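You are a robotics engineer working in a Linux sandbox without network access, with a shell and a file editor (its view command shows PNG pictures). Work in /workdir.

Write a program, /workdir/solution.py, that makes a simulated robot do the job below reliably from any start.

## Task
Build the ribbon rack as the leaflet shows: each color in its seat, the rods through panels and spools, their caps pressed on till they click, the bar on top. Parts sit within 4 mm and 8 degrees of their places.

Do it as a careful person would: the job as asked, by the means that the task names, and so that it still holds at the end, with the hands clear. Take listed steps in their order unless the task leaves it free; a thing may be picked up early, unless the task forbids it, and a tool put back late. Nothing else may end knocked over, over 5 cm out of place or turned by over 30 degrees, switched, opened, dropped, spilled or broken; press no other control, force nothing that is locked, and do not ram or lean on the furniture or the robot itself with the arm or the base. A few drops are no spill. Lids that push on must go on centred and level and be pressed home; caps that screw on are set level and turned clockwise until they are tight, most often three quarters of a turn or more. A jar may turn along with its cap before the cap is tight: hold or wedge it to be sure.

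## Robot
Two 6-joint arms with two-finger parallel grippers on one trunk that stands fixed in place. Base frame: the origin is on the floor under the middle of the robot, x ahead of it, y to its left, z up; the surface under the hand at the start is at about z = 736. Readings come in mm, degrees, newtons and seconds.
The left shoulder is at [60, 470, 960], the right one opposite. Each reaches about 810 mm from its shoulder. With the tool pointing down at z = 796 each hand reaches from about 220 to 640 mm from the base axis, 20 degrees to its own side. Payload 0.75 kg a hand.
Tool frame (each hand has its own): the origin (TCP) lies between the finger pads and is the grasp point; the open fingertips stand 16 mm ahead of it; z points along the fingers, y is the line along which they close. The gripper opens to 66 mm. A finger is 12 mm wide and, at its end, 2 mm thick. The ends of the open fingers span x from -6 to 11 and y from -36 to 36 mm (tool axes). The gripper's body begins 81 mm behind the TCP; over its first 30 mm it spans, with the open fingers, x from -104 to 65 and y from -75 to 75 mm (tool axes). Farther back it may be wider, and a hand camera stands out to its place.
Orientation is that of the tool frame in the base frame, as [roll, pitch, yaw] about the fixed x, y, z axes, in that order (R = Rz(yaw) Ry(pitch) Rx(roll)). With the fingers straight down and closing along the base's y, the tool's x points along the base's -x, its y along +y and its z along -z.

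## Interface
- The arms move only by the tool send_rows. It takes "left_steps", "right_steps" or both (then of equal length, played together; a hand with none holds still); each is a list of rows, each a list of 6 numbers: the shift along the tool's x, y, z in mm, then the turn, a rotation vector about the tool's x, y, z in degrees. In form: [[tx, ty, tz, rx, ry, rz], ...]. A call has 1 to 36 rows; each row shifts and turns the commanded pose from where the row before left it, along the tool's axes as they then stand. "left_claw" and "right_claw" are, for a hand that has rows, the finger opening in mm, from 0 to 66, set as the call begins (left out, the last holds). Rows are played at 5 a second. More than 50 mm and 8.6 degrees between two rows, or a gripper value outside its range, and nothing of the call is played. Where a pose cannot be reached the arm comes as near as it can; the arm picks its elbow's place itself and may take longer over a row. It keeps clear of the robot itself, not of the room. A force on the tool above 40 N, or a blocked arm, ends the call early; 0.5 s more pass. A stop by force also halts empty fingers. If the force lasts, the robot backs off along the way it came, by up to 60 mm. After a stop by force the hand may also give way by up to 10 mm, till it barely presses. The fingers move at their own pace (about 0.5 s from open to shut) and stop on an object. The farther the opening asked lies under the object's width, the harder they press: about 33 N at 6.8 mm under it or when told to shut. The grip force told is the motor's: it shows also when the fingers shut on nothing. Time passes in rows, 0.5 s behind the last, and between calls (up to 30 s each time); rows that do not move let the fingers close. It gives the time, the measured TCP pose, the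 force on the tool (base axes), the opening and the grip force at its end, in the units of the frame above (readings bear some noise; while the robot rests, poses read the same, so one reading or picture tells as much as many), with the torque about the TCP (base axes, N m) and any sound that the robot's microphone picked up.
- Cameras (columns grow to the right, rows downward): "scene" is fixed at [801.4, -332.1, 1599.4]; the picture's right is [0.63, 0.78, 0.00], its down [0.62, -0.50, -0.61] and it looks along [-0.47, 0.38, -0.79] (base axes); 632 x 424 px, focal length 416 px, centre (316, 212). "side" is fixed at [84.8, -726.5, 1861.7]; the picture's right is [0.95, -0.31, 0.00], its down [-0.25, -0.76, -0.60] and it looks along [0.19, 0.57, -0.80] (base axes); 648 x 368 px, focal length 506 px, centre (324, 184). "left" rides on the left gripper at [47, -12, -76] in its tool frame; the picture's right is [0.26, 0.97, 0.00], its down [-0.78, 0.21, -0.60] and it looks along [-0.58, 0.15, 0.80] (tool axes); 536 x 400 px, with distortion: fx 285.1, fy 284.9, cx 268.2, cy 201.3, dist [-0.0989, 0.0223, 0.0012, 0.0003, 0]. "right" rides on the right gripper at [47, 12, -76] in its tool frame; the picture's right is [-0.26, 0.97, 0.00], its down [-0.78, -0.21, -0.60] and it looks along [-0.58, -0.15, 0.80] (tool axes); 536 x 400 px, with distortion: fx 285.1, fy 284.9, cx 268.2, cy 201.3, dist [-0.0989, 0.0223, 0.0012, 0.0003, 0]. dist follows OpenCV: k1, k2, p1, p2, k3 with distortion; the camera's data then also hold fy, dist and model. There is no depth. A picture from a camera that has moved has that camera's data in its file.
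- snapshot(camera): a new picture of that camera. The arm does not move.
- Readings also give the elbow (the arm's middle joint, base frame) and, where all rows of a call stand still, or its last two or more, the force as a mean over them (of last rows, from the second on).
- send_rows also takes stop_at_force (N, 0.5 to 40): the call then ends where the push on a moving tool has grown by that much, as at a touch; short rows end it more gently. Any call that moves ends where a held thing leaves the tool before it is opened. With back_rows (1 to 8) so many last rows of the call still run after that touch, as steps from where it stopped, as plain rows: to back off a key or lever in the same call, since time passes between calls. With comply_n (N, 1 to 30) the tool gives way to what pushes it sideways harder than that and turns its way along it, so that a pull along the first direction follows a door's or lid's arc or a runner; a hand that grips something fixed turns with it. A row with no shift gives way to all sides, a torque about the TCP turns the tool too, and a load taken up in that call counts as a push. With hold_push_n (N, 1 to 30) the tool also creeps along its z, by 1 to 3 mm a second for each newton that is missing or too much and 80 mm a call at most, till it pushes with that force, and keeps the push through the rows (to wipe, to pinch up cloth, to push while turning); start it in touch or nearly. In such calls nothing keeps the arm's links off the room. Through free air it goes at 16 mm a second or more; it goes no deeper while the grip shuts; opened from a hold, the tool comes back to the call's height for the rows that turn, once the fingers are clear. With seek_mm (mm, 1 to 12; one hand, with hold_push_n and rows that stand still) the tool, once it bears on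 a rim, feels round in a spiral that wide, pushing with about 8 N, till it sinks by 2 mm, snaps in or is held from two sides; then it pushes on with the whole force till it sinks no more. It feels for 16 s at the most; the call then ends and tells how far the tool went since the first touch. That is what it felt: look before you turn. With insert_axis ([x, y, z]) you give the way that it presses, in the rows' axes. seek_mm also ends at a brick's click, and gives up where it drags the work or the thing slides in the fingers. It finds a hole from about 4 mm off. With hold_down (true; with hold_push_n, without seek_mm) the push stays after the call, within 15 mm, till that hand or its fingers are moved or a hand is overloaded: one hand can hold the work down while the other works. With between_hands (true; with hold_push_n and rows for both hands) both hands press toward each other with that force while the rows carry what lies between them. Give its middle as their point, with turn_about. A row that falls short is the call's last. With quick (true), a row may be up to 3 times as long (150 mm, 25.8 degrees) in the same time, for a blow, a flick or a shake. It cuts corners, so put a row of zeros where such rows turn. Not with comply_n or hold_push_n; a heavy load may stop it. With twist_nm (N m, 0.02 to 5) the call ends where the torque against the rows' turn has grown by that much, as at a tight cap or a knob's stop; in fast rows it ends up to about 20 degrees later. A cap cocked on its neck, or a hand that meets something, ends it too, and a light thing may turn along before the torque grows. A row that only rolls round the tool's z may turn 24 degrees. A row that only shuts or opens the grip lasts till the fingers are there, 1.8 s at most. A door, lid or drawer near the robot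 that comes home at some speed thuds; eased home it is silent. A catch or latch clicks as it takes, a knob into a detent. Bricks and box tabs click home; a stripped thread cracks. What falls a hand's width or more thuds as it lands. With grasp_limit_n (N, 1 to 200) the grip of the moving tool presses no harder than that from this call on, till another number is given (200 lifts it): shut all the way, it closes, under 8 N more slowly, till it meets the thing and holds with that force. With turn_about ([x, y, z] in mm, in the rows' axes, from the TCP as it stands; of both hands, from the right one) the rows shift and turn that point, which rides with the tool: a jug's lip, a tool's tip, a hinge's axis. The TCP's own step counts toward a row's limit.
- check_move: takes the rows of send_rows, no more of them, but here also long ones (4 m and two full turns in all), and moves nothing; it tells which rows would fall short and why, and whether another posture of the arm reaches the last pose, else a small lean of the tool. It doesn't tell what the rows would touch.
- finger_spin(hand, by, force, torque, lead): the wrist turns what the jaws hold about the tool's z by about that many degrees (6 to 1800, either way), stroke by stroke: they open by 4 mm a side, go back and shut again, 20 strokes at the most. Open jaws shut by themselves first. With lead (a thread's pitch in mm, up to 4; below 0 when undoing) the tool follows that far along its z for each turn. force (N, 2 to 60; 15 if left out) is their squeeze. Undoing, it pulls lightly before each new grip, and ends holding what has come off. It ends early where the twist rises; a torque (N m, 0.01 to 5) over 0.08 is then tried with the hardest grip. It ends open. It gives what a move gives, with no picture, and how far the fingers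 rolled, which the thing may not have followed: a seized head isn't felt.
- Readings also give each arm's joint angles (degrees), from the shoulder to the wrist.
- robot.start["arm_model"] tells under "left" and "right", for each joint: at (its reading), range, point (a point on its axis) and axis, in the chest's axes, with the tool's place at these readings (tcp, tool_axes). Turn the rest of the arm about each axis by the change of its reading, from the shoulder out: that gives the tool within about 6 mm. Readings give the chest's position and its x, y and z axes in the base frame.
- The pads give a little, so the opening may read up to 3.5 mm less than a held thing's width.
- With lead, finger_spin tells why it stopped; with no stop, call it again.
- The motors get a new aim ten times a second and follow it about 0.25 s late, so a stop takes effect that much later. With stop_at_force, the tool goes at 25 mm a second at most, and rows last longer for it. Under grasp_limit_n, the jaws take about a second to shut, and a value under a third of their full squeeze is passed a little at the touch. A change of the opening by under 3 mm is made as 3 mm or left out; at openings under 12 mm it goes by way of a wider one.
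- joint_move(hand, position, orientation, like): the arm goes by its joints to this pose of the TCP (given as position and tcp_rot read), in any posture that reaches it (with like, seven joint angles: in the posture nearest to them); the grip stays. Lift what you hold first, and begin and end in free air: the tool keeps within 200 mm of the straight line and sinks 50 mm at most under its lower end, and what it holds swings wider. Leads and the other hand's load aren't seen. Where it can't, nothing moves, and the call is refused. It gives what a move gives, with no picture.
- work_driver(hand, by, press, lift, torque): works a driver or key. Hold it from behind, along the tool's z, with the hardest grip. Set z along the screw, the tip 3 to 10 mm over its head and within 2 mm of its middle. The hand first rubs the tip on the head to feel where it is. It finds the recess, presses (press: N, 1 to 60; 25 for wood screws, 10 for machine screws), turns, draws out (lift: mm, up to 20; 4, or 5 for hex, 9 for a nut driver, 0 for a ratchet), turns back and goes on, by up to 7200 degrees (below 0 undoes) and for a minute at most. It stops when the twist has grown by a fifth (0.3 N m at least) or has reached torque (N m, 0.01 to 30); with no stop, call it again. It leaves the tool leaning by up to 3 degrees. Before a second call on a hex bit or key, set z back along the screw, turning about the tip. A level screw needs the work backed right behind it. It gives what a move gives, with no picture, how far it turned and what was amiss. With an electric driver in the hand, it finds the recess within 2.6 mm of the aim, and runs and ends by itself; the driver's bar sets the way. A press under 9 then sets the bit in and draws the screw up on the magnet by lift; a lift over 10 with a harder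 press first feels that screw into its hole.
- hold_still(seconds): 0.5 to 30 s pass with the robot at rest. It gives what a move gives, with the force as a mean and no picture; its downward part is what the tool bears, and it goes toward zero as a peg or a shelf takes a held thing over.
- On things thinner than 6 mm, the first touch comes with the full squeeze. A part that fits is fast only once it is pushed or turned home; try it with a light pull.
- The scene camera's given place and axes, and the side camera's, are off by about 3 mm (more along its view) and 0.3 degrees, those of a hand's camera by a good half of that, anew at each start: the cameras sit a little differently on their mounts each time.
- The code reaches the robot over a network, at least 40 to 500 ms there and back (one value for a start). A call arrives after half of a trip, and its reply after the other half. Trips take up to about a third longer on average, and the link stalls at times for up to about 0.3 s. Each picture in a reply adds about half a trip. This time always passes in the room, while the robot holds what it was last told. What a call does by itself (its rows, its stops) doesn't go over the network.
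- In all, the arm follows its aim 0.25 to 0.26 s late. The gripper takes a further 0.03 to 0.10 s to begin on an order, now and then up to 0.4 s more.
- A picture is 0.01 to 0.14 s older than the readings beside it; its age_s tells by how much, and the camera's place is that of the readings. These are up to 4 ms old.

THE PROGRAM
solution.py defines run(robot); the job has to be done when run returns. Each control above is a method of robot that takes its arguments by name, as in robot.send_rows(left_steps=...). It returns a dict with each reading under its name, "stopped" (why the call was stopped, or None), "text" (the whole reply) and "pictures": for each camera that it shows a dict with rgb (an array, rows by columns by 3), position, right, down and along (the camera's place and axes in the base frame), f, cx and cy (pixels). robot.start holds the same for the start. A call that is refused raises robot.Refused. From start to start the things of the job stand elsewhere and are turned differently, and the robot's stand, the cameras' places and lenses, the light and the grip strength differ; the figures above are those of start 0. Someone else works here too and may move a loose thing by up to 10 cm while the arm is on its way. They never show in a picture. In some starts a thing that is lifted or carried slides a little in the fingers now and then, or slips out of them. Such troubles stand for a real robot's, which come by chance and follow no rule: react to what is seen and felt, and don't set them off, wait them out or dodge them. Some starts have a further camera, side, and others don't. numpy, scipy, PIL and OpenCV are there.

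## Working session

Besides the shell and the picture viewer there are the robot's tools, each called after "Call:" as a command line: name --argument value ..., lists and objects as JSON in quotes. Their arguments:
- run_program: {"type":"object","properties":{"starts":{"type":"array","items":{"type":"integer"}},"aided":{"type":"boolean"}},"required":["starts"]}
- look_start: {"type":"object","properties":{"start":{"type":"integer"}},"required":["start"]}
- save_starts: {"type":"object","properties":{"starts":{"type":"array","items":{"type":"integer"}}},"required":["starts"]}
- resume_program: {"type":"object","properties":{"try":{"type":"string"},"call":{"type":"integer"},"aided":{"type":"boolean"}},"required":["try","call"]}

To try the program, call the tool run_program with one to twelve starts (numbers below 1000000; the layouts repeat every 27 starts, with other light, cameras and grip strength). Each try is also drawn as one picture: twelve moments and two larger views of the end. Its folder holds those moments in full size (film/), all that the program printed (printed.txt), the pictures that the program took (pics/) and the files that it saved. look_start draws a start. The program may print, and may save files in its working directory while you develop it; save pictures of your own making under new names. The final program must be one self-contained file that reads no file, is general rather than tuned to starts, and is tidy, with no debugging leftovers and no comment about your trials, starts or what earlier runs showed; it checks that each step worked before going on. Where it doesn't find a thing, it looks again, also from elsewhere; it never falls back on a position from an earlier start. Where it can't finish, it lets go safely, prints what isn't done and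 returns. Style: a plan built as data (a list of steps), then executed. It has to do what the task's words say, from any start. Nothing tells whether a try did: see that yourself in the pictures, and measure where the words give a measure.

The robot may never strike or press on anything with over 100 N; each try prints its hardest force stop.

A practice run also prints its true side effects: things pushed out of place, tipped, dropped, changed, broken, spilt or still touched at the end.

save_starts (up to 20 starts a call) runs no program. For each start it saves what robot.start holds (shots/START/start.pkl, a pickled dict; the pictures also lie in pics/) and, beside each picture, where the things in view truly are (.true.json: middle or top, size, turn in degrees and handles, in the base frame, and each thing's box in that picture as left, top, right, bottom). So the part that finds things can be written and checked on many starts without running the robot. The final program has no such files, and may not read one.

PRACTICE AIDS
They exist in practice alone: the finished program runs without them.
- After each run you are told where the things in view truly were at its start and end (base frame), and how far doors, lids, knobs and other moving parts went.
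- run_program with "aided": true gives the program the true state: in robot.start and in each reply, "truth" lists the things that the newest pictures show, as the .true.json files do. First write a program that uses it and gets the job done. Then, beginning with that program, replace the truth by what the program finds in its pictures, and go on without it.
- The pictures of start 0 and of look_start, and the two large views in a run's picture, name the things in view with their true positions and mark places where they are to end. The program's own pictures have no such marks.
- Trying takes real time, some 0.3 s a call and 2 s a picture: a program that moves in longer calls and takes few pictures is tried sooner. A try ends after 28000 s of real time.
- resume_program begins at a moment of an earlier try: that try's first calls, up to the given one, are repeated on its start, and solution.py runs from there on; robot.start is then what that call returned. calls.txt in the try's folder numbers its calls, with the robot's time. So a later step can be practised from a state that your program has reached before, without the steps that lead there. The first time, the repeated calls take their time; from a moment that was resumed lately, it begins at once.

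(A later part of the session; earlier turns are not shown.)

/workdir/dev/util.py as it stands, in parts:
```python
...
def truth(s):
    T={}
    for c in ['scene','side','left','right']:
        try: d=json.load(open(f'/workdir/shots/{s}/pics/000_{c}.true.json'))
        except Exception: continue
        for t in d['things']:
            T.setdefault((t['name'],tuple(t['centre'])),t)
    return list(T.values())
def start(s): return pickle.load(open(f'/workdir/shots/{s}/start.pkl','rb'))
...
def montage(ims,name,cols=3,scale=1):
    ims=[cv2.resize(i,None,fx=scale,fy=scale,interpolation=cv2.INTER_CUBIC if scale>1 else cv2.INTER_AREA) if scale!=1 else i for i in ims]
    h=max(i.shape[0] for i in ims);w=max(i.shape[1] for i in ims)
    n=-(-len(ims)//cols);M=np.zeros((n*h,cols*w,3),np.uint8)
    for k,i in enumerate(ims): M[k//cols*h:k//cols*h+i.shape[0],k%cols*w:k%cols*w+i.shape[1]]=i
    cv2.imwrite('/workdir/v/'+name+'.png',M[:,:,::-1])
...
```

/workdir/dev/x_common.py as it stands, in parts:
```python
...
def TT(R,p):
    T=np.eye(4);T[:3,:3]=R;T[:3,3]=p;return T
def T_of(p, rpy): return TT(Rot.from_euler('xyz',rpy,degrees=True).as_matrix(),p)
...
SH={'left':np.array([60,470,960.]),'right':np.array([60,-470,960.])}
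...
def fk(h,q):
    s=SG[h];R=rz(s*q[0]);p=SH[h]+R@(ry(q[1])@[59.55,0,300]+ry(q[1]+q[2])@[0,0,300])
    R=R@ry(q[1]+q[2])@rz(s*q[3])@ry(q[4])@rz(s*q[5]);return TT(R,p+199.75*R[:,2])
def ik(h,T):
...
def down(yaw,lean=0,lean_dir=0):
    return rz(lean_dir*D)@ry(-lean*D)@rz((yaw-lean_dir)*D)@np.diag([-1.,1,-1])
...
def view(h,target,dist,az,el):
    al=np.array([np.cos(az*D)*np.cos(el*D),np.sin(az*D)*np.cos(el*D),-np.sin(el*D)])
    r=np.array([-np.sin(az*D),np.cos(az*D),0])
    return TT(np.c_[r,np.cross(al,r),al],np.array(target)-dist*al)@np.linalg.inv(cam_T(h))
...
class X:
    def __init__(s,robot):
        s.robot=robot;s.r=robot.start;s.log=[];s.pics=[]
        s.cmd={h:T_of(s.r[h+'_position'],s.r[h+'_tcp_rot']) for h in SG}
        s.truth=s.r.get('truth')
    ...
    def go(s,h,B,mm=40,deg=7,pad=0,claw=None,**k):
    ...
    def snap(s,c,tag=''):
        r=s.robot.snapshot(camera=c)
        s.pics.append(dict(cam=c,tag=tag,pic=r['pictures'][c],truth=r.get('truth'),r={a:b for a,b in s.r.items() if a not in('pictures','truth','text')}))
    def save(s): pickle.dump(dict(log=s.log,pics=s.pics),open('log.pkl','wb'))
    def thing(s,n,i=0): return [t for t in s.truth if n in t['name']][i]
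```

View /workdir/v/a.png

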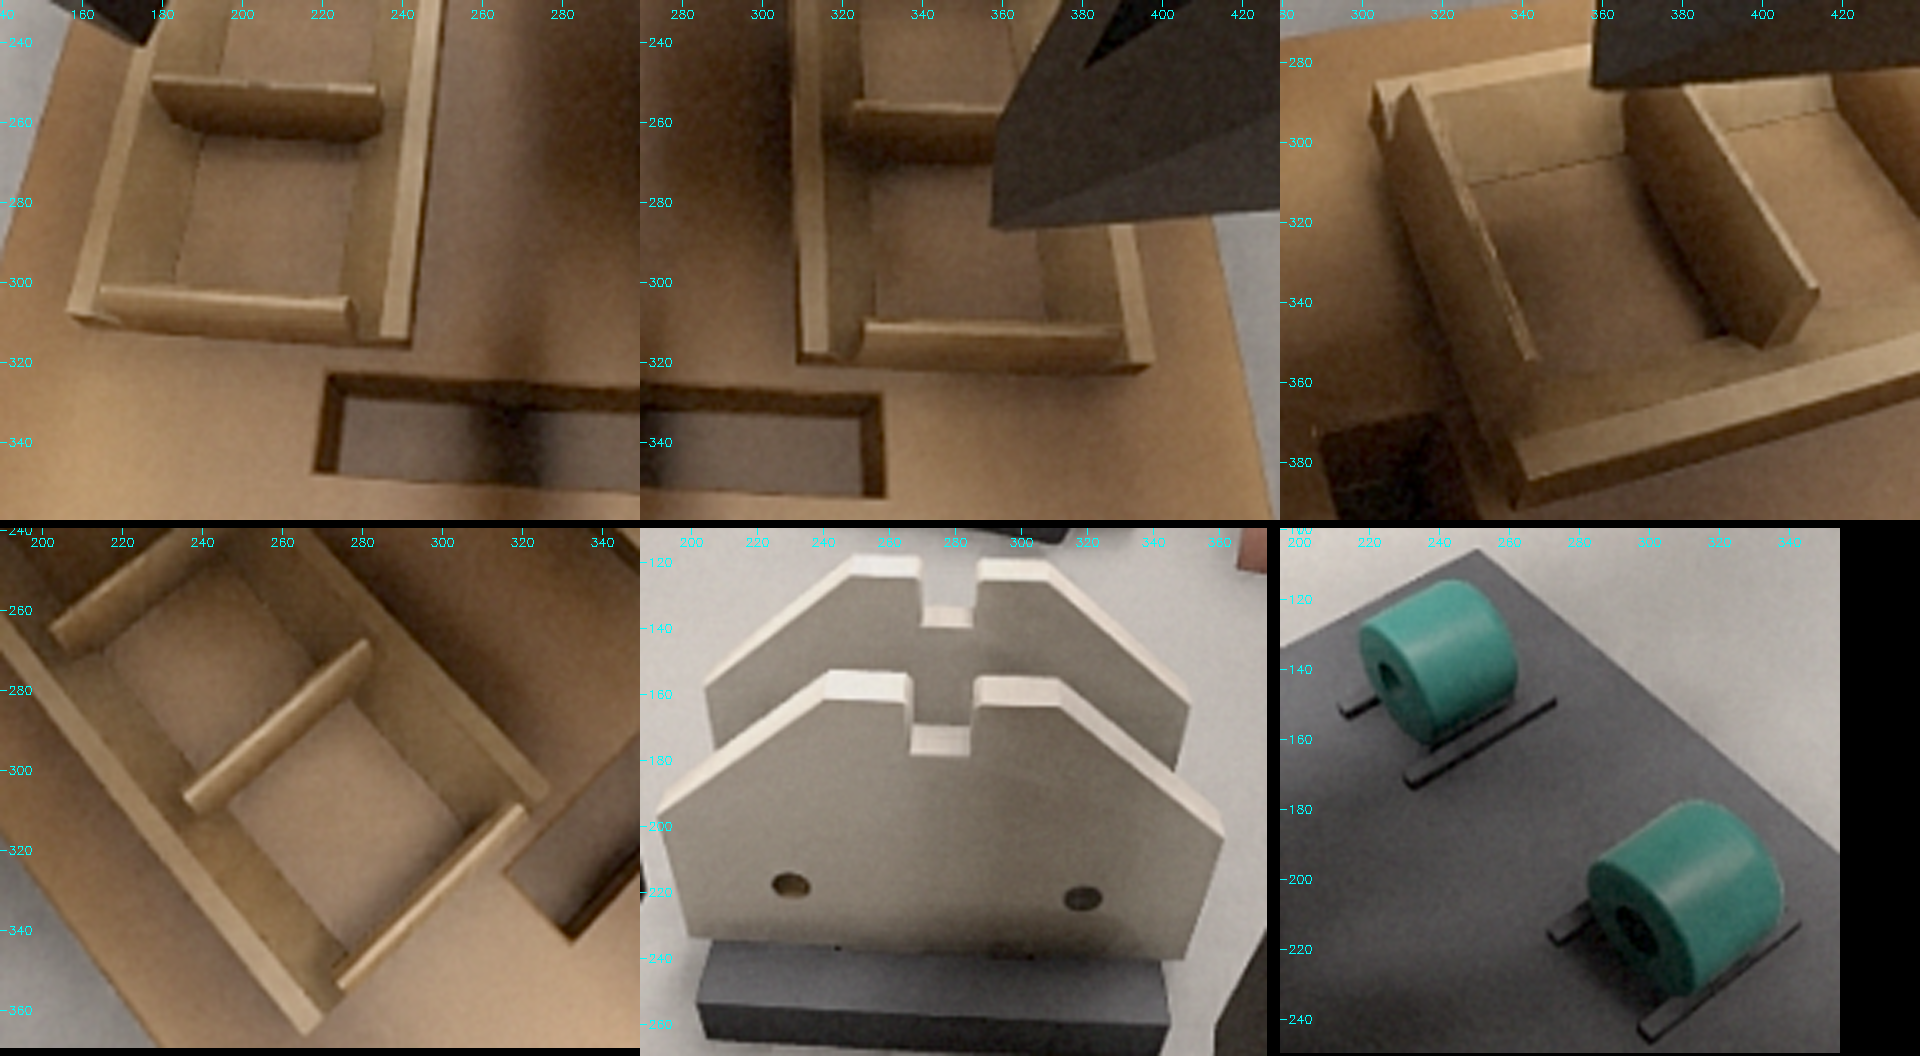

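```bash
mkdir -p /workdir/dev/src && cd /workdir/dev/src && cat > 00_head.py <<'E'
"""Builds the ribbon rack with two soft arms.

The cameras' pictures are matched against models of the parts; one Kalman filter holds the places of
all things together with the errors of the arms and the cameras. The job is the list PLAN at the end
of this file. Lengths are in mm, angles in radians, forces in N.
"""
import itertools

import cv2
import numpy as np
from scipy.spatial.transform import Rotation

DEG = np.pi / 180
X, Y, Z = np.eye(3)
HANDS = ("left", "right")


class Trouble(Exception):
    """A step did not work out."""


# ---------------------------------------------------------------------------------------------------
# Rigid motions

def unit(v):
    return v / np.maximum(np.linalg.norm(v, axis=-1, keepdims=True), 1e-12)


def skew(v):
    return np.array([[0, -v[2], v[1]], [v[2], 0, -v[0]], [-v[1], v[0], 0]], float)


def shift(x=0.0, y=0.0, z=0.0):
    pose = np.eye(4)
    pose[:3, 3] = x, y, z
    return pose


def turn(axis, angle):
    k, pose = skew(axis), np.eye(4)
    pose[:3, :3] += np.sin(angle) * k + (1 - np.cos(angle)) * k @ k
    return pose


def inverse(pose):
    back = np.eye(4)
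    back[:3, :3] = pose[:3, :3].T
    back[:3, 3] = -pose[:3, 3] @ pose[:3, :3]
    return back


def apply(pose, points):
    return np.asarray(points, float) @ pose[:3, :3].T + pose[:3, 3]


def from_step(step):
    """The pose that a shift followed by a rotation vector leads to."""
    pose = turn(unit(np.asarray(step[3:], float)), np.linalg.norm(step[3:]))
    pose[:3, 3] = step[:3]
    return pose


def step_between(a, b):
    """The shift and rotation vector that lead from pose a to pose b, in the axes of a."""
    between = inverse(a) @ b
    return np.r_[between[:3, 3], Rotation.from_matrix(between[:3, :3]).as_rotvec()]


def gap_between(a, b):
    """Distance and angle between two poses."""
    step = step_between(a, b)
    return np.linalg.norm(step[:3]), np.linalg.norm(step[3:])


def adjoint(pose):
    """Maps a small step in the axes of the pose to the same motion in the axes that it is given in."""
    out = np.zeros((6, 6))
    out[:3, :3] = out[3:, 3:] = pose[:3, :3]
    out[:3, 3:] = skew(pose[:3, 3]) @ pose[:3, :3]
    return out


def heading(pose):
    return np.arctan2(pose[1, 0], pose[0, 0])


E
cat > 10_solids.py <<'E'
# ---------------------------------------------------------------------------------------------------
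# Shapes

class Solid:
    """A convex solid spanned between two parallel polygons with equally many corners."""

    def __init__(self, first, second, stuff):
        a, b = np.array(first, float), np.array(second, float)
        a_next, b_next = np.roll(a, -1, 0), np.roll(b, -1, 0)
        self.stuff = stuff
        self.corners = np.vstack([a, b])
        self.middle = self.corners.mean(0)
        self.radius = np.linalg.norm(self.corners - self.middle, axis=1).max()
        lid = np.cross(a[1] - a[0], a[2] - a[0])
        normals = unit(np.vstack([np.cross(b_next - a, b - a_next), lid, lid]))
        on_face = np.vstack([a, a[0], b[0]])
        self.normals = normals * np.sign(np.sum(normals * (on_face - self.middle), 1))[:, None]
        self.offsets = np.sum(self.normals * on_face, 1)
        sides, lids = self.normals[:-2], np.repeat(self.normals[-2:], len(a), 0)
        self.edges = np.stack([np.vstack([a, b, a]), np.vstack([a_next, b_next, b]),
                               np.vstack([sides] * 3), np.vstack([lids, np.roll(sides, 1, 0)])], 1)

    def hit(self, eye, rays):
        """Where unit rays from the eye enter the solid (infinite if they miss), and the normals there."""
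        slopes = rays @ self.normals.T
        slopes[np.abs(slopes) < 1e-9] = 1e-9
        reach = (self.offsets - self.normals @ eye) / slopes
        entries = np.where(slopes < 0, reach, -np.inf)
        face = entries.argmax(1)
        entry = entries[np.arange(len(rays)), face]
        leave = np.where(slopes > 0, reach, np.inf).min(1)
        return np.where((entry < leave) & (entry > 0), entry, np.inf), self.normals[face]


def prism(x0, x1, outline, stuff):
    return Solid([(x0, y, z) for y, z in outline], [(x1, y, z) for y, z in outline], stuff)


def box(xs, ys, zs, stuff):
    return prism(*xs, [(ys[0], zs[0]), (ys[1], zs[0]), (ys[1], zs[1]), (ys[0], zs[1])], stuff)


def drum(x0, x1, radius, stuff, y=0.0, z=0.0, end_radius=None):
    """A cylinder or cone along x, as a polygon of the same mean radius."""
    count = 32 if radius > 12 else 20
    angles = np.arange(count) * 2 * np.pi / count
    circle = np.c_[0 * angles, np.cos(angles), np.sin(angles)] * (1 + (np.pi / count) ** 2 / 4)
    return Solid(circle * radius + (x0, y, z), circle * (end_radius or radius) + (x1, y, z), stuff)


class Shape:
    """Solids that move together. Edges of 'bulk' solids are not looked for: these only hide others."""

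    def __init__(self, solids):
        self.solids = solids
        self.middles = np.array([s.middle for s in solids])
        self.radii = np.array([s.radius for s in solids])
        self.corners = np.vstack([s.corners for s in solids])
        self.edges = np.vstack([np.zeros((0, 4, 3))] + [s.edges for s in solids if s.stuff != "bulk"])
        self.sharp = np.sum(self.edges[:, 2] * self.edges[:, 3], 1) < np.cos(25 * DEG)


E
cat > 30_picture.py <<'E'
# ---------------------------------------------------------------------------------------------------
# Pictures, and the outlines of shapes in them

class Picture:
    """One picture with its lens. The camera's axes are x to the right, y down and z along the view."""

    def __init__(self, data):
        self.rgb = cv2.GaussianBlur(np.asarray(data["rgb"], np.float32), (0, 0), 0.7)
        self.size = np.array(self.rgb.shape[1::-1])
        self.focal = np.array([data["f"], data.get("fy", data["f"])], float)
        self.centre = np.array([data["cx"], data["cy"]], float) - 0.5
        self.bend = np.array(data.get("dist", np.zeros(5)), float)
        left, _, right = np.linalg.svd(np.c_[data["right"], data["down"], data["along"]])
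        self.told_pose = shift(*data["position"])
        self.told_pose[:3, :3] = left @ right

    def _bent(self, flat):
        k1, k2, p1, p2, k3 = self.bend
        x, y = flat[..., 0], flat[..., 1]
        r2 = x * x + y * y
        radial = 1 + r2 * (k1 + r2 * (k2 + r2 * k3))
        return np.stack([x * radial + 2 * p1 * x * y + p2 * (r2 + 2 * x * x),
                         y * radial + p1 * (r2 + 2 * y * y) + 2 * p2 * x * y], -1)

    def project(self, points):
        """Pixels of points in the camera's axes; those behind it land far outside the picture."""
        flat = np.clip(points[..., :2] / np.maximum(points[..., 2:], 1e-3), -4, 4)
        return self._bent(flat) * self.focal + self.centre

    def rays(self, pixels):
        wanted = (pixels - self.centre) / self.focal
        flat = wanted.copy()
        for _ in range(8):
            flat += wanted - self._bent(flat)
        return unit(np.concatenate([flat, np.ones_like(flat[..., :1])], -1))

    def shows(self, pixels, border=3):
        return np.all((pixels >= border) & (pixels <= self.size - 1 - border), -1)

    def colours(self, pixels):
        """Colours at a two-dimensional array of pixels."""
        return cv2.remap(self.rgb, pixels.astype(np.float32), None, cv2.INTER_LINEAR,
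                         borderMode=cv2.BORDER_REPLICATE)


def cast(scene, rays):
    """Depth, owner, stuff and normal of what rays meet in a scene: a list of (shape, pose in the camera)."""
    depth = np.full(len(rays), np.inf)
    owner = np.full(len(rays), -1)
    stuff = np.full(len(rays), STUFFS.index("table"))
    normal = np.zeros((len(rays), 3))
    for number, (shape, pose) in enumerate(scene):
        middles = apply(pose, shape.middles)
        slack = np.sum(middles ** 2, 1) - shape.radii ** 2
        near = middles @ rays.T > np.where(slack > 0, np.sqrt(np.abs(slack)), -np.inf)[:, None]
        eye = inverse(pose)[:3, 3]
        for solid, mask in zip(shape.solids, near):
            chosen = np.flatnonzero(mask)
            if len(chosen):
                entry, face = solid.hit(eye, rays[chosen] @ pose[:3, :3])
                closer = entry < depth[chosen]
                chosen = chosen[closer]
                depth[chosen], owner[chosen], stuff[chosen] = entry[closer], number, STUFFS.index(solid.stuff)
                normal[chosen] = face[closer] @ pose[:3, :3].T
    return depth, owner, stuff, normal


class Outline:
    """Points on those edges of a scene that the picture should show, and the edges found near them."""

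    def __init__(self, picture, scene, wanted, spacing):
        self.picture = picture
        parts = [self._sample(number, *scene[number], spacing) for number in wanted]
        self.owner, self.edge, self.share, self.points, self.tangents = map(np.concatenate, zip(*parts))
        self.pixels = picture.project(self.points)
        along = unit(picture.project(self.points + 0.1 * self.tangents) - self.pixels)
        self.across = along[:, ::-1] * (1, -1)
        self._keep(picture.shows(self.pixels))
        self._keep(cast(scene, unit(self.points))[0] > np.linalg.norm(self.points, axis=1) - 0.4)
        _, owner_a, stuff_a, normal_a = cast(scene, picture.rays(self.pixels - 1.4 * self.across))
        _, owner_b, stuff_b, normal_b = cast(scene, picture.rays(self.pixels + 1.4 * self.across))
        self.contrast = LOG_COLOURS[stuff_b] - LOG_COLOURS[stuff_a]
        self.bold = np.linalg.norm(self.contrast, axis=1) > 0.7
        differs = (stuff_a != stuff_b) | (np.sum(normal_a * normal_b, 1) < 0.85)
        masked = (stuff_a == STUFFS.index("bulk")) | (stuff_b == STUFFS.index("bulk"))
        self._keep(differs & ~masked & ((owner_a == self.owner) | (owner_b == self.owner)))

    def _keep(self, mask):
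        for name, value in list(vars(self).items()):
            if isinstance(value, np.ndarray):
                setattr(self, name, value[mask])

    def _sample(self, number, shape, pose, spacing):
        starts, ends, face_a, face_b = shape.edges.transpose(1, 0, 2)
        sight = inverse(pose)[:3, 3] - (starts + ends) / 2
        front_a, front_b = np.sum(face_a * sight, 1) > 0, np.sum(face_b * sight, 1) > 0
        seen = (front_a != front_b) | (front_a & shape.sharp)
        lengths = np.linalg.norm(np.cross(ends - starts, sight), axis=1) / np.sum(sight ** 2, 1)
        marks = np.r_[0, np.cumsum(np.minimum(lengths, 2) * seen * self.picture.focal[0] / spacing)]
        at = np.arange(0.5, marks[-1])
        edge = np.searchsorted(marks, at, "right") - 1
        share = (at - marks[edge]) / (marks[edge + 1] - marks[edge])
        run = ends[edge] - starts[edge]
        return (np.full(len(at), number), edge, share, apply(pose, starts[edge] + share[:, None] * run),
                unit(run) @ pose[:3, :3].T)

    def slopes(self):
        """How many pixels each point moves across its edge per small step of its owner, in camera axes."""
        pull = np.stack([np.sum((self.picture.project(self.points + 0.01 * axis) - self.pixels) * self.across, 1)
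                         for axis in np.eye(3)], 1) / 0.01
        return np.c_[pull, np.cross(self.points, pull)]

    def search(self, reach):
        """Offsets (pixels across each edge) of the best edges within reach, and their worth from 0 to 1."""
        steps = np.arange(-reach - 3, reach + 4)
        line = self.pixels[:, None] + steps[None, :, None] * self.across[:, None]
        along = self.across[:, None, ::-1] * (1.5, -1.5)
        one, other = self.picture.colours(line + along), self.picture.colours(line - along)
        profile = (one + other + self.picture.colours(line)) / 3
        rise = np.linalg.norm(profile[:, 3:-1] - profile[:, 1:-3], axis=2)
        before, peak, after = rise[:, :-2], rise[:, 1:-1], rise[:, 2:]
        sideways = np.linalg.norm((one - other)[:, 3:-3], axis=2) / 1.5
        logs = np.log(profile + DARK_LEVEL)
        change = logs[:, 5:-1] - logs[:, 1:-5]
        amount = np.linalg.norm(change, axis=2)
        expected = np.linalg.norm(self.contrast, axis=1)[:, None]
        agreement = np.clip(np.sum(unit(change) * unit(self.contrast)[:, None], 2) * 1.3, 0, 1) ** 2
        worth = np.where(self.bold[:, None], agreement * np.tanh(amount / (0.3 * expected + 1e-6)) ** 2,
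                         0.6 * np.tanh(amount / 0.2) ** 2)
        worth *= np.exp(-(sideways / (0.45 * peak + 1)) ** 2) * np.tanh(peak / 6) ** 2
        worth *= (peak > before) & (peak >= after) & self.picture.shows(line[:, 3:-3], 1)
        offsets = steps[3:-3] + np.clip(0.5 * (before - after) / np.minimum(before - 2 * peak + after, -1e-6), -1, 1)
        best = np.argsort(-worth, 1)[:, :2 + reach // 6]
        return np.take_along_axis(offsets, best, 1), np.take_along_axis(worth, best, 1)


def settle(slopes, offsets, worth, weight, start, blur, final=0.7):
    """The step, in units of its own prior spread, that best lays the outline points on found edges.

    Returns it with the information that the edges gave and how well each point is matched.
    """
    step, eye = start.copy(), np.eye(len(start))
    for sigma in np.r_[np.geomspace(max(blur, final), final, 7), final, final]:
        misses = offsets - (slopes @ step)[:, None]
        votes = worth * np.exp(-0.5 * (misses / sigma) ** 2)
        matched = votes.sum(1)
        aim = np.sum(votes * offsets, 1) / np.maximum(matched, 1e-9)
        pull = slopes * (weight * matched / (matched + 0.25) / sigma ** 2)[:, None]
        information = pull.T @ slopes
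        step = np.linalg.solve(information + eye, pull.T @ aim)
    return step, information, np.minimum(matched, 1)


def best_step(slopes, offsets, worth, weight, random):
    """Like settle, but first tries many steps that the prior allows, so as not to slip by an edge."""
    values, vectors = np.linalg.eigh(slopes.T @ (slopes * weight[:, None]) / weight.sum())
    spreads, modes = np.sqrt(np.abs(values[-8:])), vectors[:, -8:]
    some = random.choice(len(slopes), 250, p=weight / weight.sum())
    moves = (slopes[some] @ modes).astype(np.float32)
    near_offsets, near_worth = offsets[some].astype(np.float32), worth[some].astype(np.float32)
    blur = max(1.2, 0.3 * spreads[-1])
    tries = (1.2 * random.standard_normal((900, len(spreads)))).astype(np.float32)
    while True:
        misses = near_offsets - (tries @ moves.T)[:, :, None]
        fit = (near_worth * np.maximum(0, 1 - (misses / (2 * blur)) ** 2)).max(2).mean(1)
        tries = tries[np.argsort(0.5 * np.sum(tries ** 2, 1) - 2 * weight.sum() * fit)[:30]]
        if blur <= 1.2:
            break
        scatter = np.minimum(0.6, 0.7 * blur / np.maximum(spreads, 1e-6))
        tries = np.vstack([tries] + [tries + scatter * random.standard_normal(tries.shape) for _ in range(14)])
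        tries, blur = tries.astype(np.float32), max(1.2, 0.7 * blur)
    results = [settle(slopes, offsets, worth, weight, modes @ start, 2.0) for start in (tries[0], tries[3], 0 * tries[0])]
    return max(results, key=lambda result: 2 * weight @ result[2] - 0.5 * result[0] @ result[0])


E
cd .. && cat > pm.py <<'E'
"""parametric models for offline measuring"""
import json,os
for f in ('00_head','10_solids','30_picture'): exec(open(f'/workdir/dev/src/{f}.py').read())
DARK_LEVEL=8.
COLOURS=dict(table=(1,1,1),oak=(.92,.62,.34),pine=(1,.74,.44),white=(1.05,1,.92),slate=(.3,.31,.34),bore=(.3,.27,.24),slot=(.35,.2,.1),finger=(.1,.1,.1),bulk=(.1,.1,.1),
 red=(.8,.13,.12),orange=(1.15,.5,.1),yellow=(1.15,.95,.15),green=(.25,.65,.2),blue=(.13,.27,.72),purple=(.45,.17,.62),pink=(1.1,.55,.7),teal=(.1,.55,.55),brown=(.5,.25,.13),black=(.15,.15,.15),cap=(.15,.55,.52))
STUFFS=list(COLOURS);LOG_COLOURS=np.log(np.array(list(COLOURS.values()))*140+DARK_LEVEL)
P0=dict(bl=100,bw=70,bt=16,row=37,ro=21,ri=17,rf=11,rh=9,rl=67,pitch=26.4,dw=16,dt=1.2,dh=16,ds=13,mx=75,mt=5.7,mw=24,
 sr=23,sw=11,sb=22.3,sf=1.3,s1=19,s2=10.5,s3=6.5,
 pt=5,pw=66,ph=82,ps=52,ptop=23,nw=6.5,nd=12,hy=37,hz=24,hr=5,tl=14,tw=23,
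 kr=11,kl=18,rr=4,rlen=172,tip=7,tr=2,cr=10,cl=9,cb=4.5,
 al=94,aw=6,ah=18,ax=75,an=6,ad=6,
 tyl=130,tyw=24,tyt=5,tz=29,tp=52,
 st0=-20,st1=70,st2=165,stw=50,sth=18,stt=5,stw2=50,spz=18.5,spx=50,scx=130,scy=25,scz=15,
 cl0=2,cl1=160,cw=38,ct=4,cx0=12,cx1=145,cb_=4,ch=20,cy=26,cz=20,cg=6,cw2=40,
 fz=16,fx0=-4,fx1=8,ft=2,fX0=-25,fX1=22,fT=20,fg=0,fG=0)
P=dict(P0)
if os.path.exists('/workdir/dev/dims.json'): P.update(json.load(open('/workdir/dev/dims.json')))
class NS:
    def __init__(s,d): s.__dict__.update(d)
def moved(solids,T):
    out=[]
    for s in solids:
        c=apply(T,s.corners);n=len(c)//2;out.append(Solid(c[:n],c[n:],s.stuff))
    return out
def m_base(p):
    S=[box((-p.bl,p.bl),(-p.bw,p.bw),(0,p.bt),'oak')]
    for s in (-1,1):
        S.append(box((s*p.mx-p.mt,s*p.mx+p.mt),(-p.mw,p.mw),(p.bt-1,p.bt+.02),'slot'))
        for k in (-1,1):
            S.append(prism(-p.rl,p.rl,[(s*p.row+k*y,p.bt+z) for y,z in ((p.rf,0),(p.ro,0),(p.ro,p.rh),(p.ri,p.rh))],'pine'))
        for i in range(6):
            x=(i-2.5)*p.pitch;o=[(-p.dt,0),(p.dt,0),(p.dt,p.ds),(0,p.dh),(-p.dt,p.ds)]
            S.append(Solid(*[[(x+a,s*p.row+k*p.dw,p.bt+b) for a,b in o] for k in (-1,1)],'pine'))
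    return S
def m_spool(p,c):
    S=[drum(-p.sw+.6,p.sw-.6,p.sb,c)]
    for s in (-1,1): S.append(drum(s*p.sw,s*(p.sw-p.sf),p.sr,'white'))
    for e,r,m in ((.02,p.s1,c),(.04,p.s2,'white'),(.06,p.s3,'bore')): S.append(drum(-p.sw-e,p.sw+e,r,m))
    return S
def m_panel(p):
    zn=p.ph-p.nd;yn=p.ptop+(p.pw-p.ptop)*p.nd/(p.ph-p.ps)
    S=[prism(-p.pt,p.pt,[(-p.pw,0),(p.pw,0),(p.pw,p.ps),(yn,zn),(-yn,zn),(-p.pw,p.ps)],'white'),box((-p.pt,p.pt),(-p.tw,p.tw),(-p.tl,0),'white')]
    for s in (-1,1):
        S.append(prism(-p.pt,p.pt,[(s*p.nw,zn),(s*yn,zn),(s*p.ptop,p.ph),(s*p.nw,p.ph)],'white'))
        S.append(drum(-p.pt-.02,p.pt+.02,p.hr,'bore',s*p.hy,p.hz))
    return S
def m_rod(p): return [drum(-p.kl,0,p.kr,'pine'),drum(-1,p.rlen-p.tip,p.rr,'pine'),drum(p.rlen-p.tip,p.rlen,p.rr,'pine',end_radius=p.tr)]
def m_cap(p): return [drum(-p.cl,p.cl,p.cr,'cap'),drum(-p.cl-.02,0,p.cb,'finger')]
def m_bar(p): return [box((-p.al,p.al),(-p.aw,p.aw),(p.ad,p.ah),'oak')]+[box(x,(-p.aw,p.aw),(0,p.ad),'oak') for x in ((-p.al,-p.ax-p.an),(-p.ax+p.an,p.ax-p.an),(p.ax+p.an,p.al))]
def m_tray(p): return [box((-p.tyl,p.tyl),(-p.tyw,p.tyw),(0,p.tyt),'slate')]
def m_stand(p): return [box((p.st0,p.st1),(-p.stw,p.stw),(0,p.sth),'slate'),box((p.st1,p.st2),(-p.stw2,p.stw2),(0,p.stt),'slate')]
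def m_cradle(p):
    S=[box((p.cl0,p.cl1),(-p.cw,p.cw),(0,p.ct),'slate')]
    for x in (p.cx0,p.cx1):
        for y in ((-p.cw2,-p.cy-p.cg),(-p.cy+p.cg,p.cy-p.cg),(p.cy+p.cg,p.cw2)): S.append(box((x-p.cb_,x+p.cb_),y,(p.ct,p.ch),'slate'))
    return S
def m_finger(p,s):
    f=lambda x0,x1,g,t,z:[(x0,s*g,z),(x1,s*g,z),(x1,s*t,z),(x0,s*t,z)]
    return [Solid(f(p.fx0,p.fx1,p.fg,p.ft,p.fz),f(p.fX0,p.fX1,p.fG,p.fT,-20),'finger'),Solid(f(p.fX0-4,p.fX1+4,-2,p.fT+4,-17),f(-45,30,-2,45,-75),'bulk')]
def kit(name,p):
    if name=='base': return m_base(p)
    if name=='bar': return m_bar(p)
    if name in('trayL','trayR'):
        cs='teal yellow black red purple'.split() if name=='trayL' else 'green brown orange pink blue'.split()
        return m_tray(p)+sum([moved(m_spool(p,c),shift((i-2)*p.tp,0,p.tz)) for i,c in enumerate(cs)],[])
    if name=='stand': return m_stand(p)+moved(m_panel(p),shift(0,0,p.spz))+moved(m_panel(p),shift(p.spx,0,p.spz))+sum([moved(m_cap(p),shift(p.scx,s*p.scy,p.scz)) for s in(-1,1)],[])
    if name=='cradle': return m_cradle(p)+sum([moved(m_rod(p),shift(0,s*p.cy,p.cz)) for s in(-1,1)],[])
def kit_poses(T):
    g=lambda n:[t for t in T if n in t['name']]
    c=lambda t:np.array(t['centre'],float)
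    b=g('base')[0];zt=b['centre'][2]-16
    mk=lambda xy,a:shift(xy[0],xy[1],zt)@turn(Z,a)
    ang=lambda v:np.arctan2(v[1],v[0])
    out=dict(base=mk(c(b),b['yaw']*DEG))
    if g('bar'): out['bar']=mk(c(g('bar')[0]),g('bar')[0]['yaw']*DEG)
    for n,cs in (('trayL','teal yellow black red purple'),('trayR','green brown orange pink blue')):
        if all(g(k) for k in cs.split()):
            C=np.array([c(g(k)[0]) for k in cs.split()]);out[n]=mk(C.mean(0),ang(2*C[4]+C[3]-C[1]-2*C[0]))
    if len(g('panel'))==2:
        ps=g('panel');a=ps[0]['yaw']*DEG;out['stand']=mk((c(ps[0])+c(ps[1]))/2,a)@shift(-25)
    if len(g('rod'))==2:
        rs=g('rod');out['cradle']=mk((c(rs[0])+c(rs[1]))/2,(rs[0]['yaw']+90)*DEG)@shift(-77)
    return out
def fingers_bulk(w):
    f=lambda s,x0,x1,g,t,z:[(x0,s*g,z),(x1,s*g,z),(x1,s*t,z),(x0,s*t,z)]
    return Shape([Solid(f(s,-10,14,w/2-4,w/2+6,21),f(s,-50,40,w/2-4,w/2+45,-72),'bulk') for s in(-1,1)])
def draw(rgb,o,m=None,s=2,g=0.7):
    im=cv2.resize((255*(rgb/255)**g).astype(np.uint8),None,fx=s,fy=s,interpolation=cv2.INTER_CUBIC)
    for i,u in enumerate(o.pixels):
        col=(0,255,0) if m is None or m[i]>0.25 else (255,0,0)
        cv2.circle(im,(int((u[0]+.5)*s),int((u[1]+.5)*s)),1 if s>1.3 else 0,col,-1)
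    return im
E
cat > meas0.py <<'E'
from pm import *
from util import *
from x_common import T_of
import time
L=pickle.load(open('/workdir/runs/009_start82/log.pkl','rb'))
K=kit_poses(truth(82));K['bar']=shift(565,623,740)@turn(Z,-96*DEG)
p=NS(P);SH={n:Shape(kit(n,p)) for n in K}
rng=np.random.default_rng(0);ims=[];out={}
for k,e in enumerate(L['pics']):
    if e['cam']!='left': continue
    t0=time.time()
    pic=Picture(e['pic']);C=pic.told_pose;tool=T_of(e['r']['left_position'],e['r']['left_tcp_rot']);M=inverse(C)@tool
    piv=M
    for it,(sp,sa,reach) in enumerate(((6,2.5,40),(2,1,12),(1,.5,5))):
        scene=[(SH[n],inverse(C)@K[n]) for n in K]+[(fingers_bulk(66),M)]
        o=Outline(pic,scene,range(len(K)),4)
        A=adjoint(piv)@np.diag([sp]*3+[sa*DEG]*3)
        off,w=o.search(reach)
        st,inf,m=best_step(o.slopes()@A,off,w,np.where(o.bold,.15,.05),rng)
        C=C@inverse(from_step(A@st))
    d=step_between(tool,C@M)
    print(k,len(m),round(m.mean(),2),np.round(tool[:3,:3]@d[:3],1),np.round(tool[:3,:3]@d[3:]/DEG,1),round(time.time()-t0,2))
    out[k]=C
    o=Outline(pic,[(SH[n],inverse(C)@K[n]) for n in K]+[(fingers_bulk(66),M)],range(len(K)),2)
    if k in (3,10,11,16,22,26): ims.append(draw(e['pic']['rgb'],o,None,1.2)[::-1,::-1])
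pickle.dump(out,open('cams82.pkl','wb'))
montage(ims,'a',3)
E
python3 meas0.py
```

```text
2 324 0.58 [7.6 2.8 3.5] [-1.   3.   2.5] 0.12
3 637 0.46 [ 4.3  5.3 -0.9] [-0.8  1.3  2.6] 0.1
4 722 0.38 [-3.  6.  2.] [-0.4 -0.1  2.8] 0.11
5 488 0.34 [  0.8  -1.4 -10.5] [4.4 0.5 0.9] 0.11
6 358 0.35 [ 6.5 -0.3 -9.4] [ 0.  -2.4  3. ] 0.1
7 1186 0.28 [ 1.1  1.5 -0.2] [ 0.3 -0.   2.8] 0.13
8 1115 0.24 [ 0.9  1.7 -0.7] [ 0.4 -0.2  3.1] 0.13
9 1099 0.26 [-0.2  2.1 -3.2] [ 0.  -1.5  4. ] 0.13
10 1290 0.27 [ 0.8 -0.1 -2.2] [-0.7 -1.4  3.1] 0.13
11 1333 0.26 [ 3.1  1.2 -0.2] [-0.6  0.1  3.4] 0.14
12 1098 0.28 [-0.6  0.4  0.2] [-1.2 -0.7  3.5] 0.13
13 1069 0.25 [0.1 1.1 0.3] [-0.8 -0.2  3.7] 0.12
14 421 0.25 [-3.8  3.8  2.3] [-0.6 -2.5  3.6] 0.1
15 307 0.49 [0.9 3.8 3.9] [-1.5 -0.3  2.7] 0.11
16 448 0.44 [-0.1  1.5 -0.1] [ 1.  -1.   3.2] 0.11
17 419 0.42 [ 1.   2.  -0.1] [2.3 0.2 1.8] 0.11
18 869 0.4 [1.8 1.8 2. ] [ 0.1 -1.1  3.6] 0.13
19 727 0.4 [-0.1  1.6  2.3] [-0.9 -0.7  3.3] 0.12
20 703 0.4 [1.4 1.7 1. ] [ 0.4 -0.2  3.2] 0.12
21 673 0.35 [-0.1  2.1  1.7] [-0.3  0.6  2.6] 0.11
22 692 0.19 [ 5.  -1.6  1.9] [0.4 1.4 3.3] 0.12
23 901 0.23 [ 1.6  5.5 -0.2] [-1.5 -0.1  3.2] 0.13
24 1150 0.26 [0.1 1.5 2.7] [-1.7  0.   3.3] 0.13
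25 695 0.34 [-2.1 -0.3  2.1] [-2.  -0.1  2.9] 0.12
26 341 0.31 [1.7 1.6 6.6] [ 2.  -2.2  3.8] 0.09
27 355 0.27 [ 8.6  6.8 -1.1] [-1.8  0.3  3. ] 0.12
```

View /workdir/v/a.png

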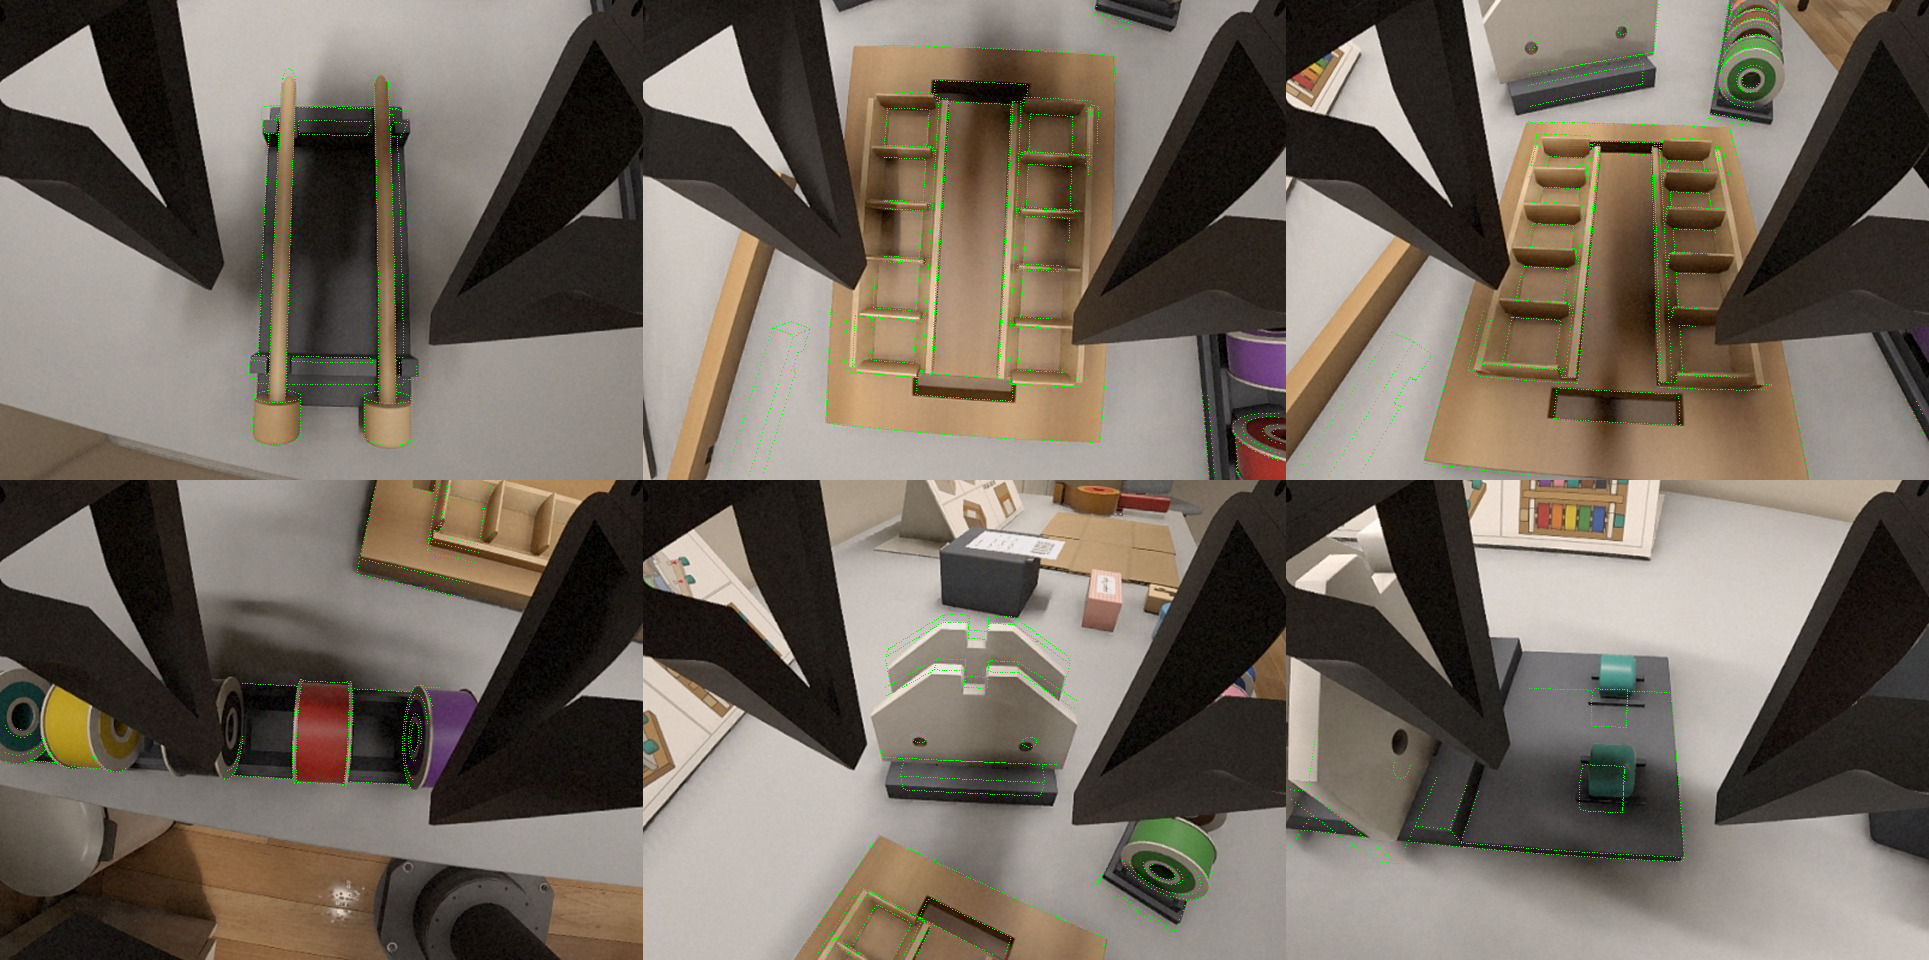

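```bash
cd /workdir && cat > dev/x2.py <<'E'
def run(robot):
    x=X(robot)
    x.go('left',TT(down(0,25,180),[480,330,960]) if 0 else TT(down(0),[380,330,960]))
    x.go('right',TT(down(0),[300,-600,1050]))
    x.snap('scene');x.snap('side')
    x.truth=x.pics[0]['truth']
    for w in (50,35,20,8,0,66):
        x.go('left',x.cmd['left'],claw=w,pad=2);x.snap('left','finger')
    x.go('right',TT(down(0),[540,-420,880]))
    for w in (50,35,20,8,0,66):
        x.go('right',x.cmd['right'],claw=w,pad=2);x.snap('right','finger')
    P=[np.array(x.thing('panel',i)['centre']) for i in (0,1)]
    u=(P[1]-P[0])/np.linalg.norm(P[1]-P[0])
    rod=(np.array(x.thing('rod',0)['centre'])+x.thing('rod',1)['centre'])/2
    def tour(tag,c,views,zmin,h='right'):
        for d,az,el in views:
            T=view(h,c,d,az,el)
            while T[2,3]<zmin: d+=5;T=view(h,c,d,az,el)
            V=T.copy();V[2,3]=max(V[2,3],900)
            if ik(h,T) is None or ik(h,V) is None: continue
            U=x.cmd[h].copy();U[2,3]=max(U[2,3],900);x.go(h,U)
            x.go(h,V)
            x.go(h,T,pad=1);x.snap(h,tag)
    tour('cap',P[1]+u*85-[0,0,35],[(120,20,88),(120,20,50),(130,80,50),(130,110,60),(130,110,80),(200,20,75),(130,140,50),(180,110,40),(130,-30,75)],815)
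    tour('panel',P[0],[(170,20,88),(170,110,45),(170,110,30),(170,-70,50),(170,60,45),(170,-30,45)],885)
    tour('base',x.thing('base')['centre'],[(190,-8,80),(150,-8,55),(170,82,88),(170,82,55),(170,40,50),(170,120,50),(170,-8,35)],850)
    tour('spool',x.thing('orange')['centre'],[(130,0,88),(130,0,45),(130,90,60),(130,50,50),(130,-50,50)],825)
    tour('rod',rod,[(170,12,80),(170,-78,80),(170,-78,50),(170,-30,50),(170,12,45),(170,50,50),(170,-120,60)],815,'left')
    x.go('right',TT(down(60),[350,-200,960]))
    c=[400,130,1010]
    x.go('right',view('right',c,260,80,5))
    for yaw in (-10,-100,-145,40):
        x.go('left',TT(down(yaw),[400,130,930]));x.snap('right','grip')
    x.go('left',TT(down(0),[380,330,960]))
    T=TT(down(0,15,50),[450,-60,900]);x.go('right',T,pad=2);q0=ik('right',T)
    n0=len(x.log)
    for a in [0.15*i for i in range(1,13)]+[1.8-0.2*i for i in range(1,19)]+[-1.8+0.3*i for i in range(1,10)]+[5,5,-5,-5,0]:
        x.go('right',fk('right',q0+a*D*np.array([.5,1,-1,1,1,1])),pad=1)
    for l in x.log[n0:]: l['tag']='step'
    x.save()
E
cat dev/x_common.py dev/x2.py > solution.py
```

```text
(no output)
```

Call:
run_program --starts '[27]' --aided true

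```text
start 27: the program ran to its end; ended at 325 s after 217 calls; force stops 0; side effects: none; picture: runs/010_start27/film.png
truly, at the start (base frame, mm): oak rack base middle [415.0, -81.0, 759.0], turned -98.0 degrees; red ribbon spool middle [323.0, 129.0, 772.0], turned -179.0 degrees; orange ribbon spool middle [343.0, -358.0, 772.0], turned -178.0 degrees; yellow ribbon spool middle [322.0, 233.0, 772.0], turned -179.0 degrees; green ribbon spool middle [340.0, -254.0, 772.0], turned -178.0 degrees; blue ribbon spool middle [347.0, -462.0, 772.0], turned -178.0 degrees; purple ribbon spool middle [324.0, 78.0, 772.0], turned -179.0 degrees; pink ribbon spool middle [345.0, -410.0, 772.0], turned -178.0 degrees; teal ribbon spool middle [322.0, 285.0, 772.0], turned -179.0 degrees; brown ribbon spool middle [342.0, -306.0, 772.0], turned -178.0 degrees; black ribbon spool middle [323.0, 181.0, 772.0], turned -179.0 degrees; white end panel middle [455.0, -306.0, 795.0], turned -70.0 degrees; white end panel middle [473.0, -353.0, 795.0], turned -70.0 degrees; wooden rod middle [462.0, 190.0, 763.0], turned -168.0 degrees; wooden rod middle [513.0, 200.0, 763.0], turned -168.0 degrees; oak tie bar middle [546.0, -155.0, 752.0], turned -74.0 degrees
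truly, at the end (base frame, mm): oak rack base middle [415.0, -81.0, 759.0], turned -98.0 degrees; red ribbon spool middle [323.0, 129.0, 772.0], turned -179.0 degrees; orange ribbon spool middle [343.0, -358.0, 772.0], turned -178.0 degrees; yellow ribbon spool middle [322.0, 233.0, 772.0], turned -179.0 degrees; green ribbon spool middle [340.0, -254.0, 772.0], turned -178.0 degrees; blue ribbon spool middle [347.0, -462.0, 772.0], turned -178.0 degrees; purple ribbon spool middle [324.0, 78.0, 772.0], turned -179.0 degrees; pink ribbon spool middle [345.0, -410.0, 772.0], turned -178.0 degrees; teal ribbon spool middle [322.0, 285.0, 772.0], turned -179.0 degrees; brown ribbon spool middle [342.0, -306.0, 772.0], turned -178.0 degrees; black ribbon spool middle [323.0, 181.0, 772.0], turned -179.0 degrees; white end panel middle [455.0, -306.0, 795.0], turned -70.0 degrees; white end panel middle [473.0, -353.0, 795.0], turned -70.0 degrees; wooden rod middle [462.0, 190.0, 763.0], turned -168.0 degrees; wooden rod middle [513.0, 200.0, 763.0], turned -168.0 degrees; oak tie bar middle [546.0, -155.0, 752.0], turned -74.0 degrees
```

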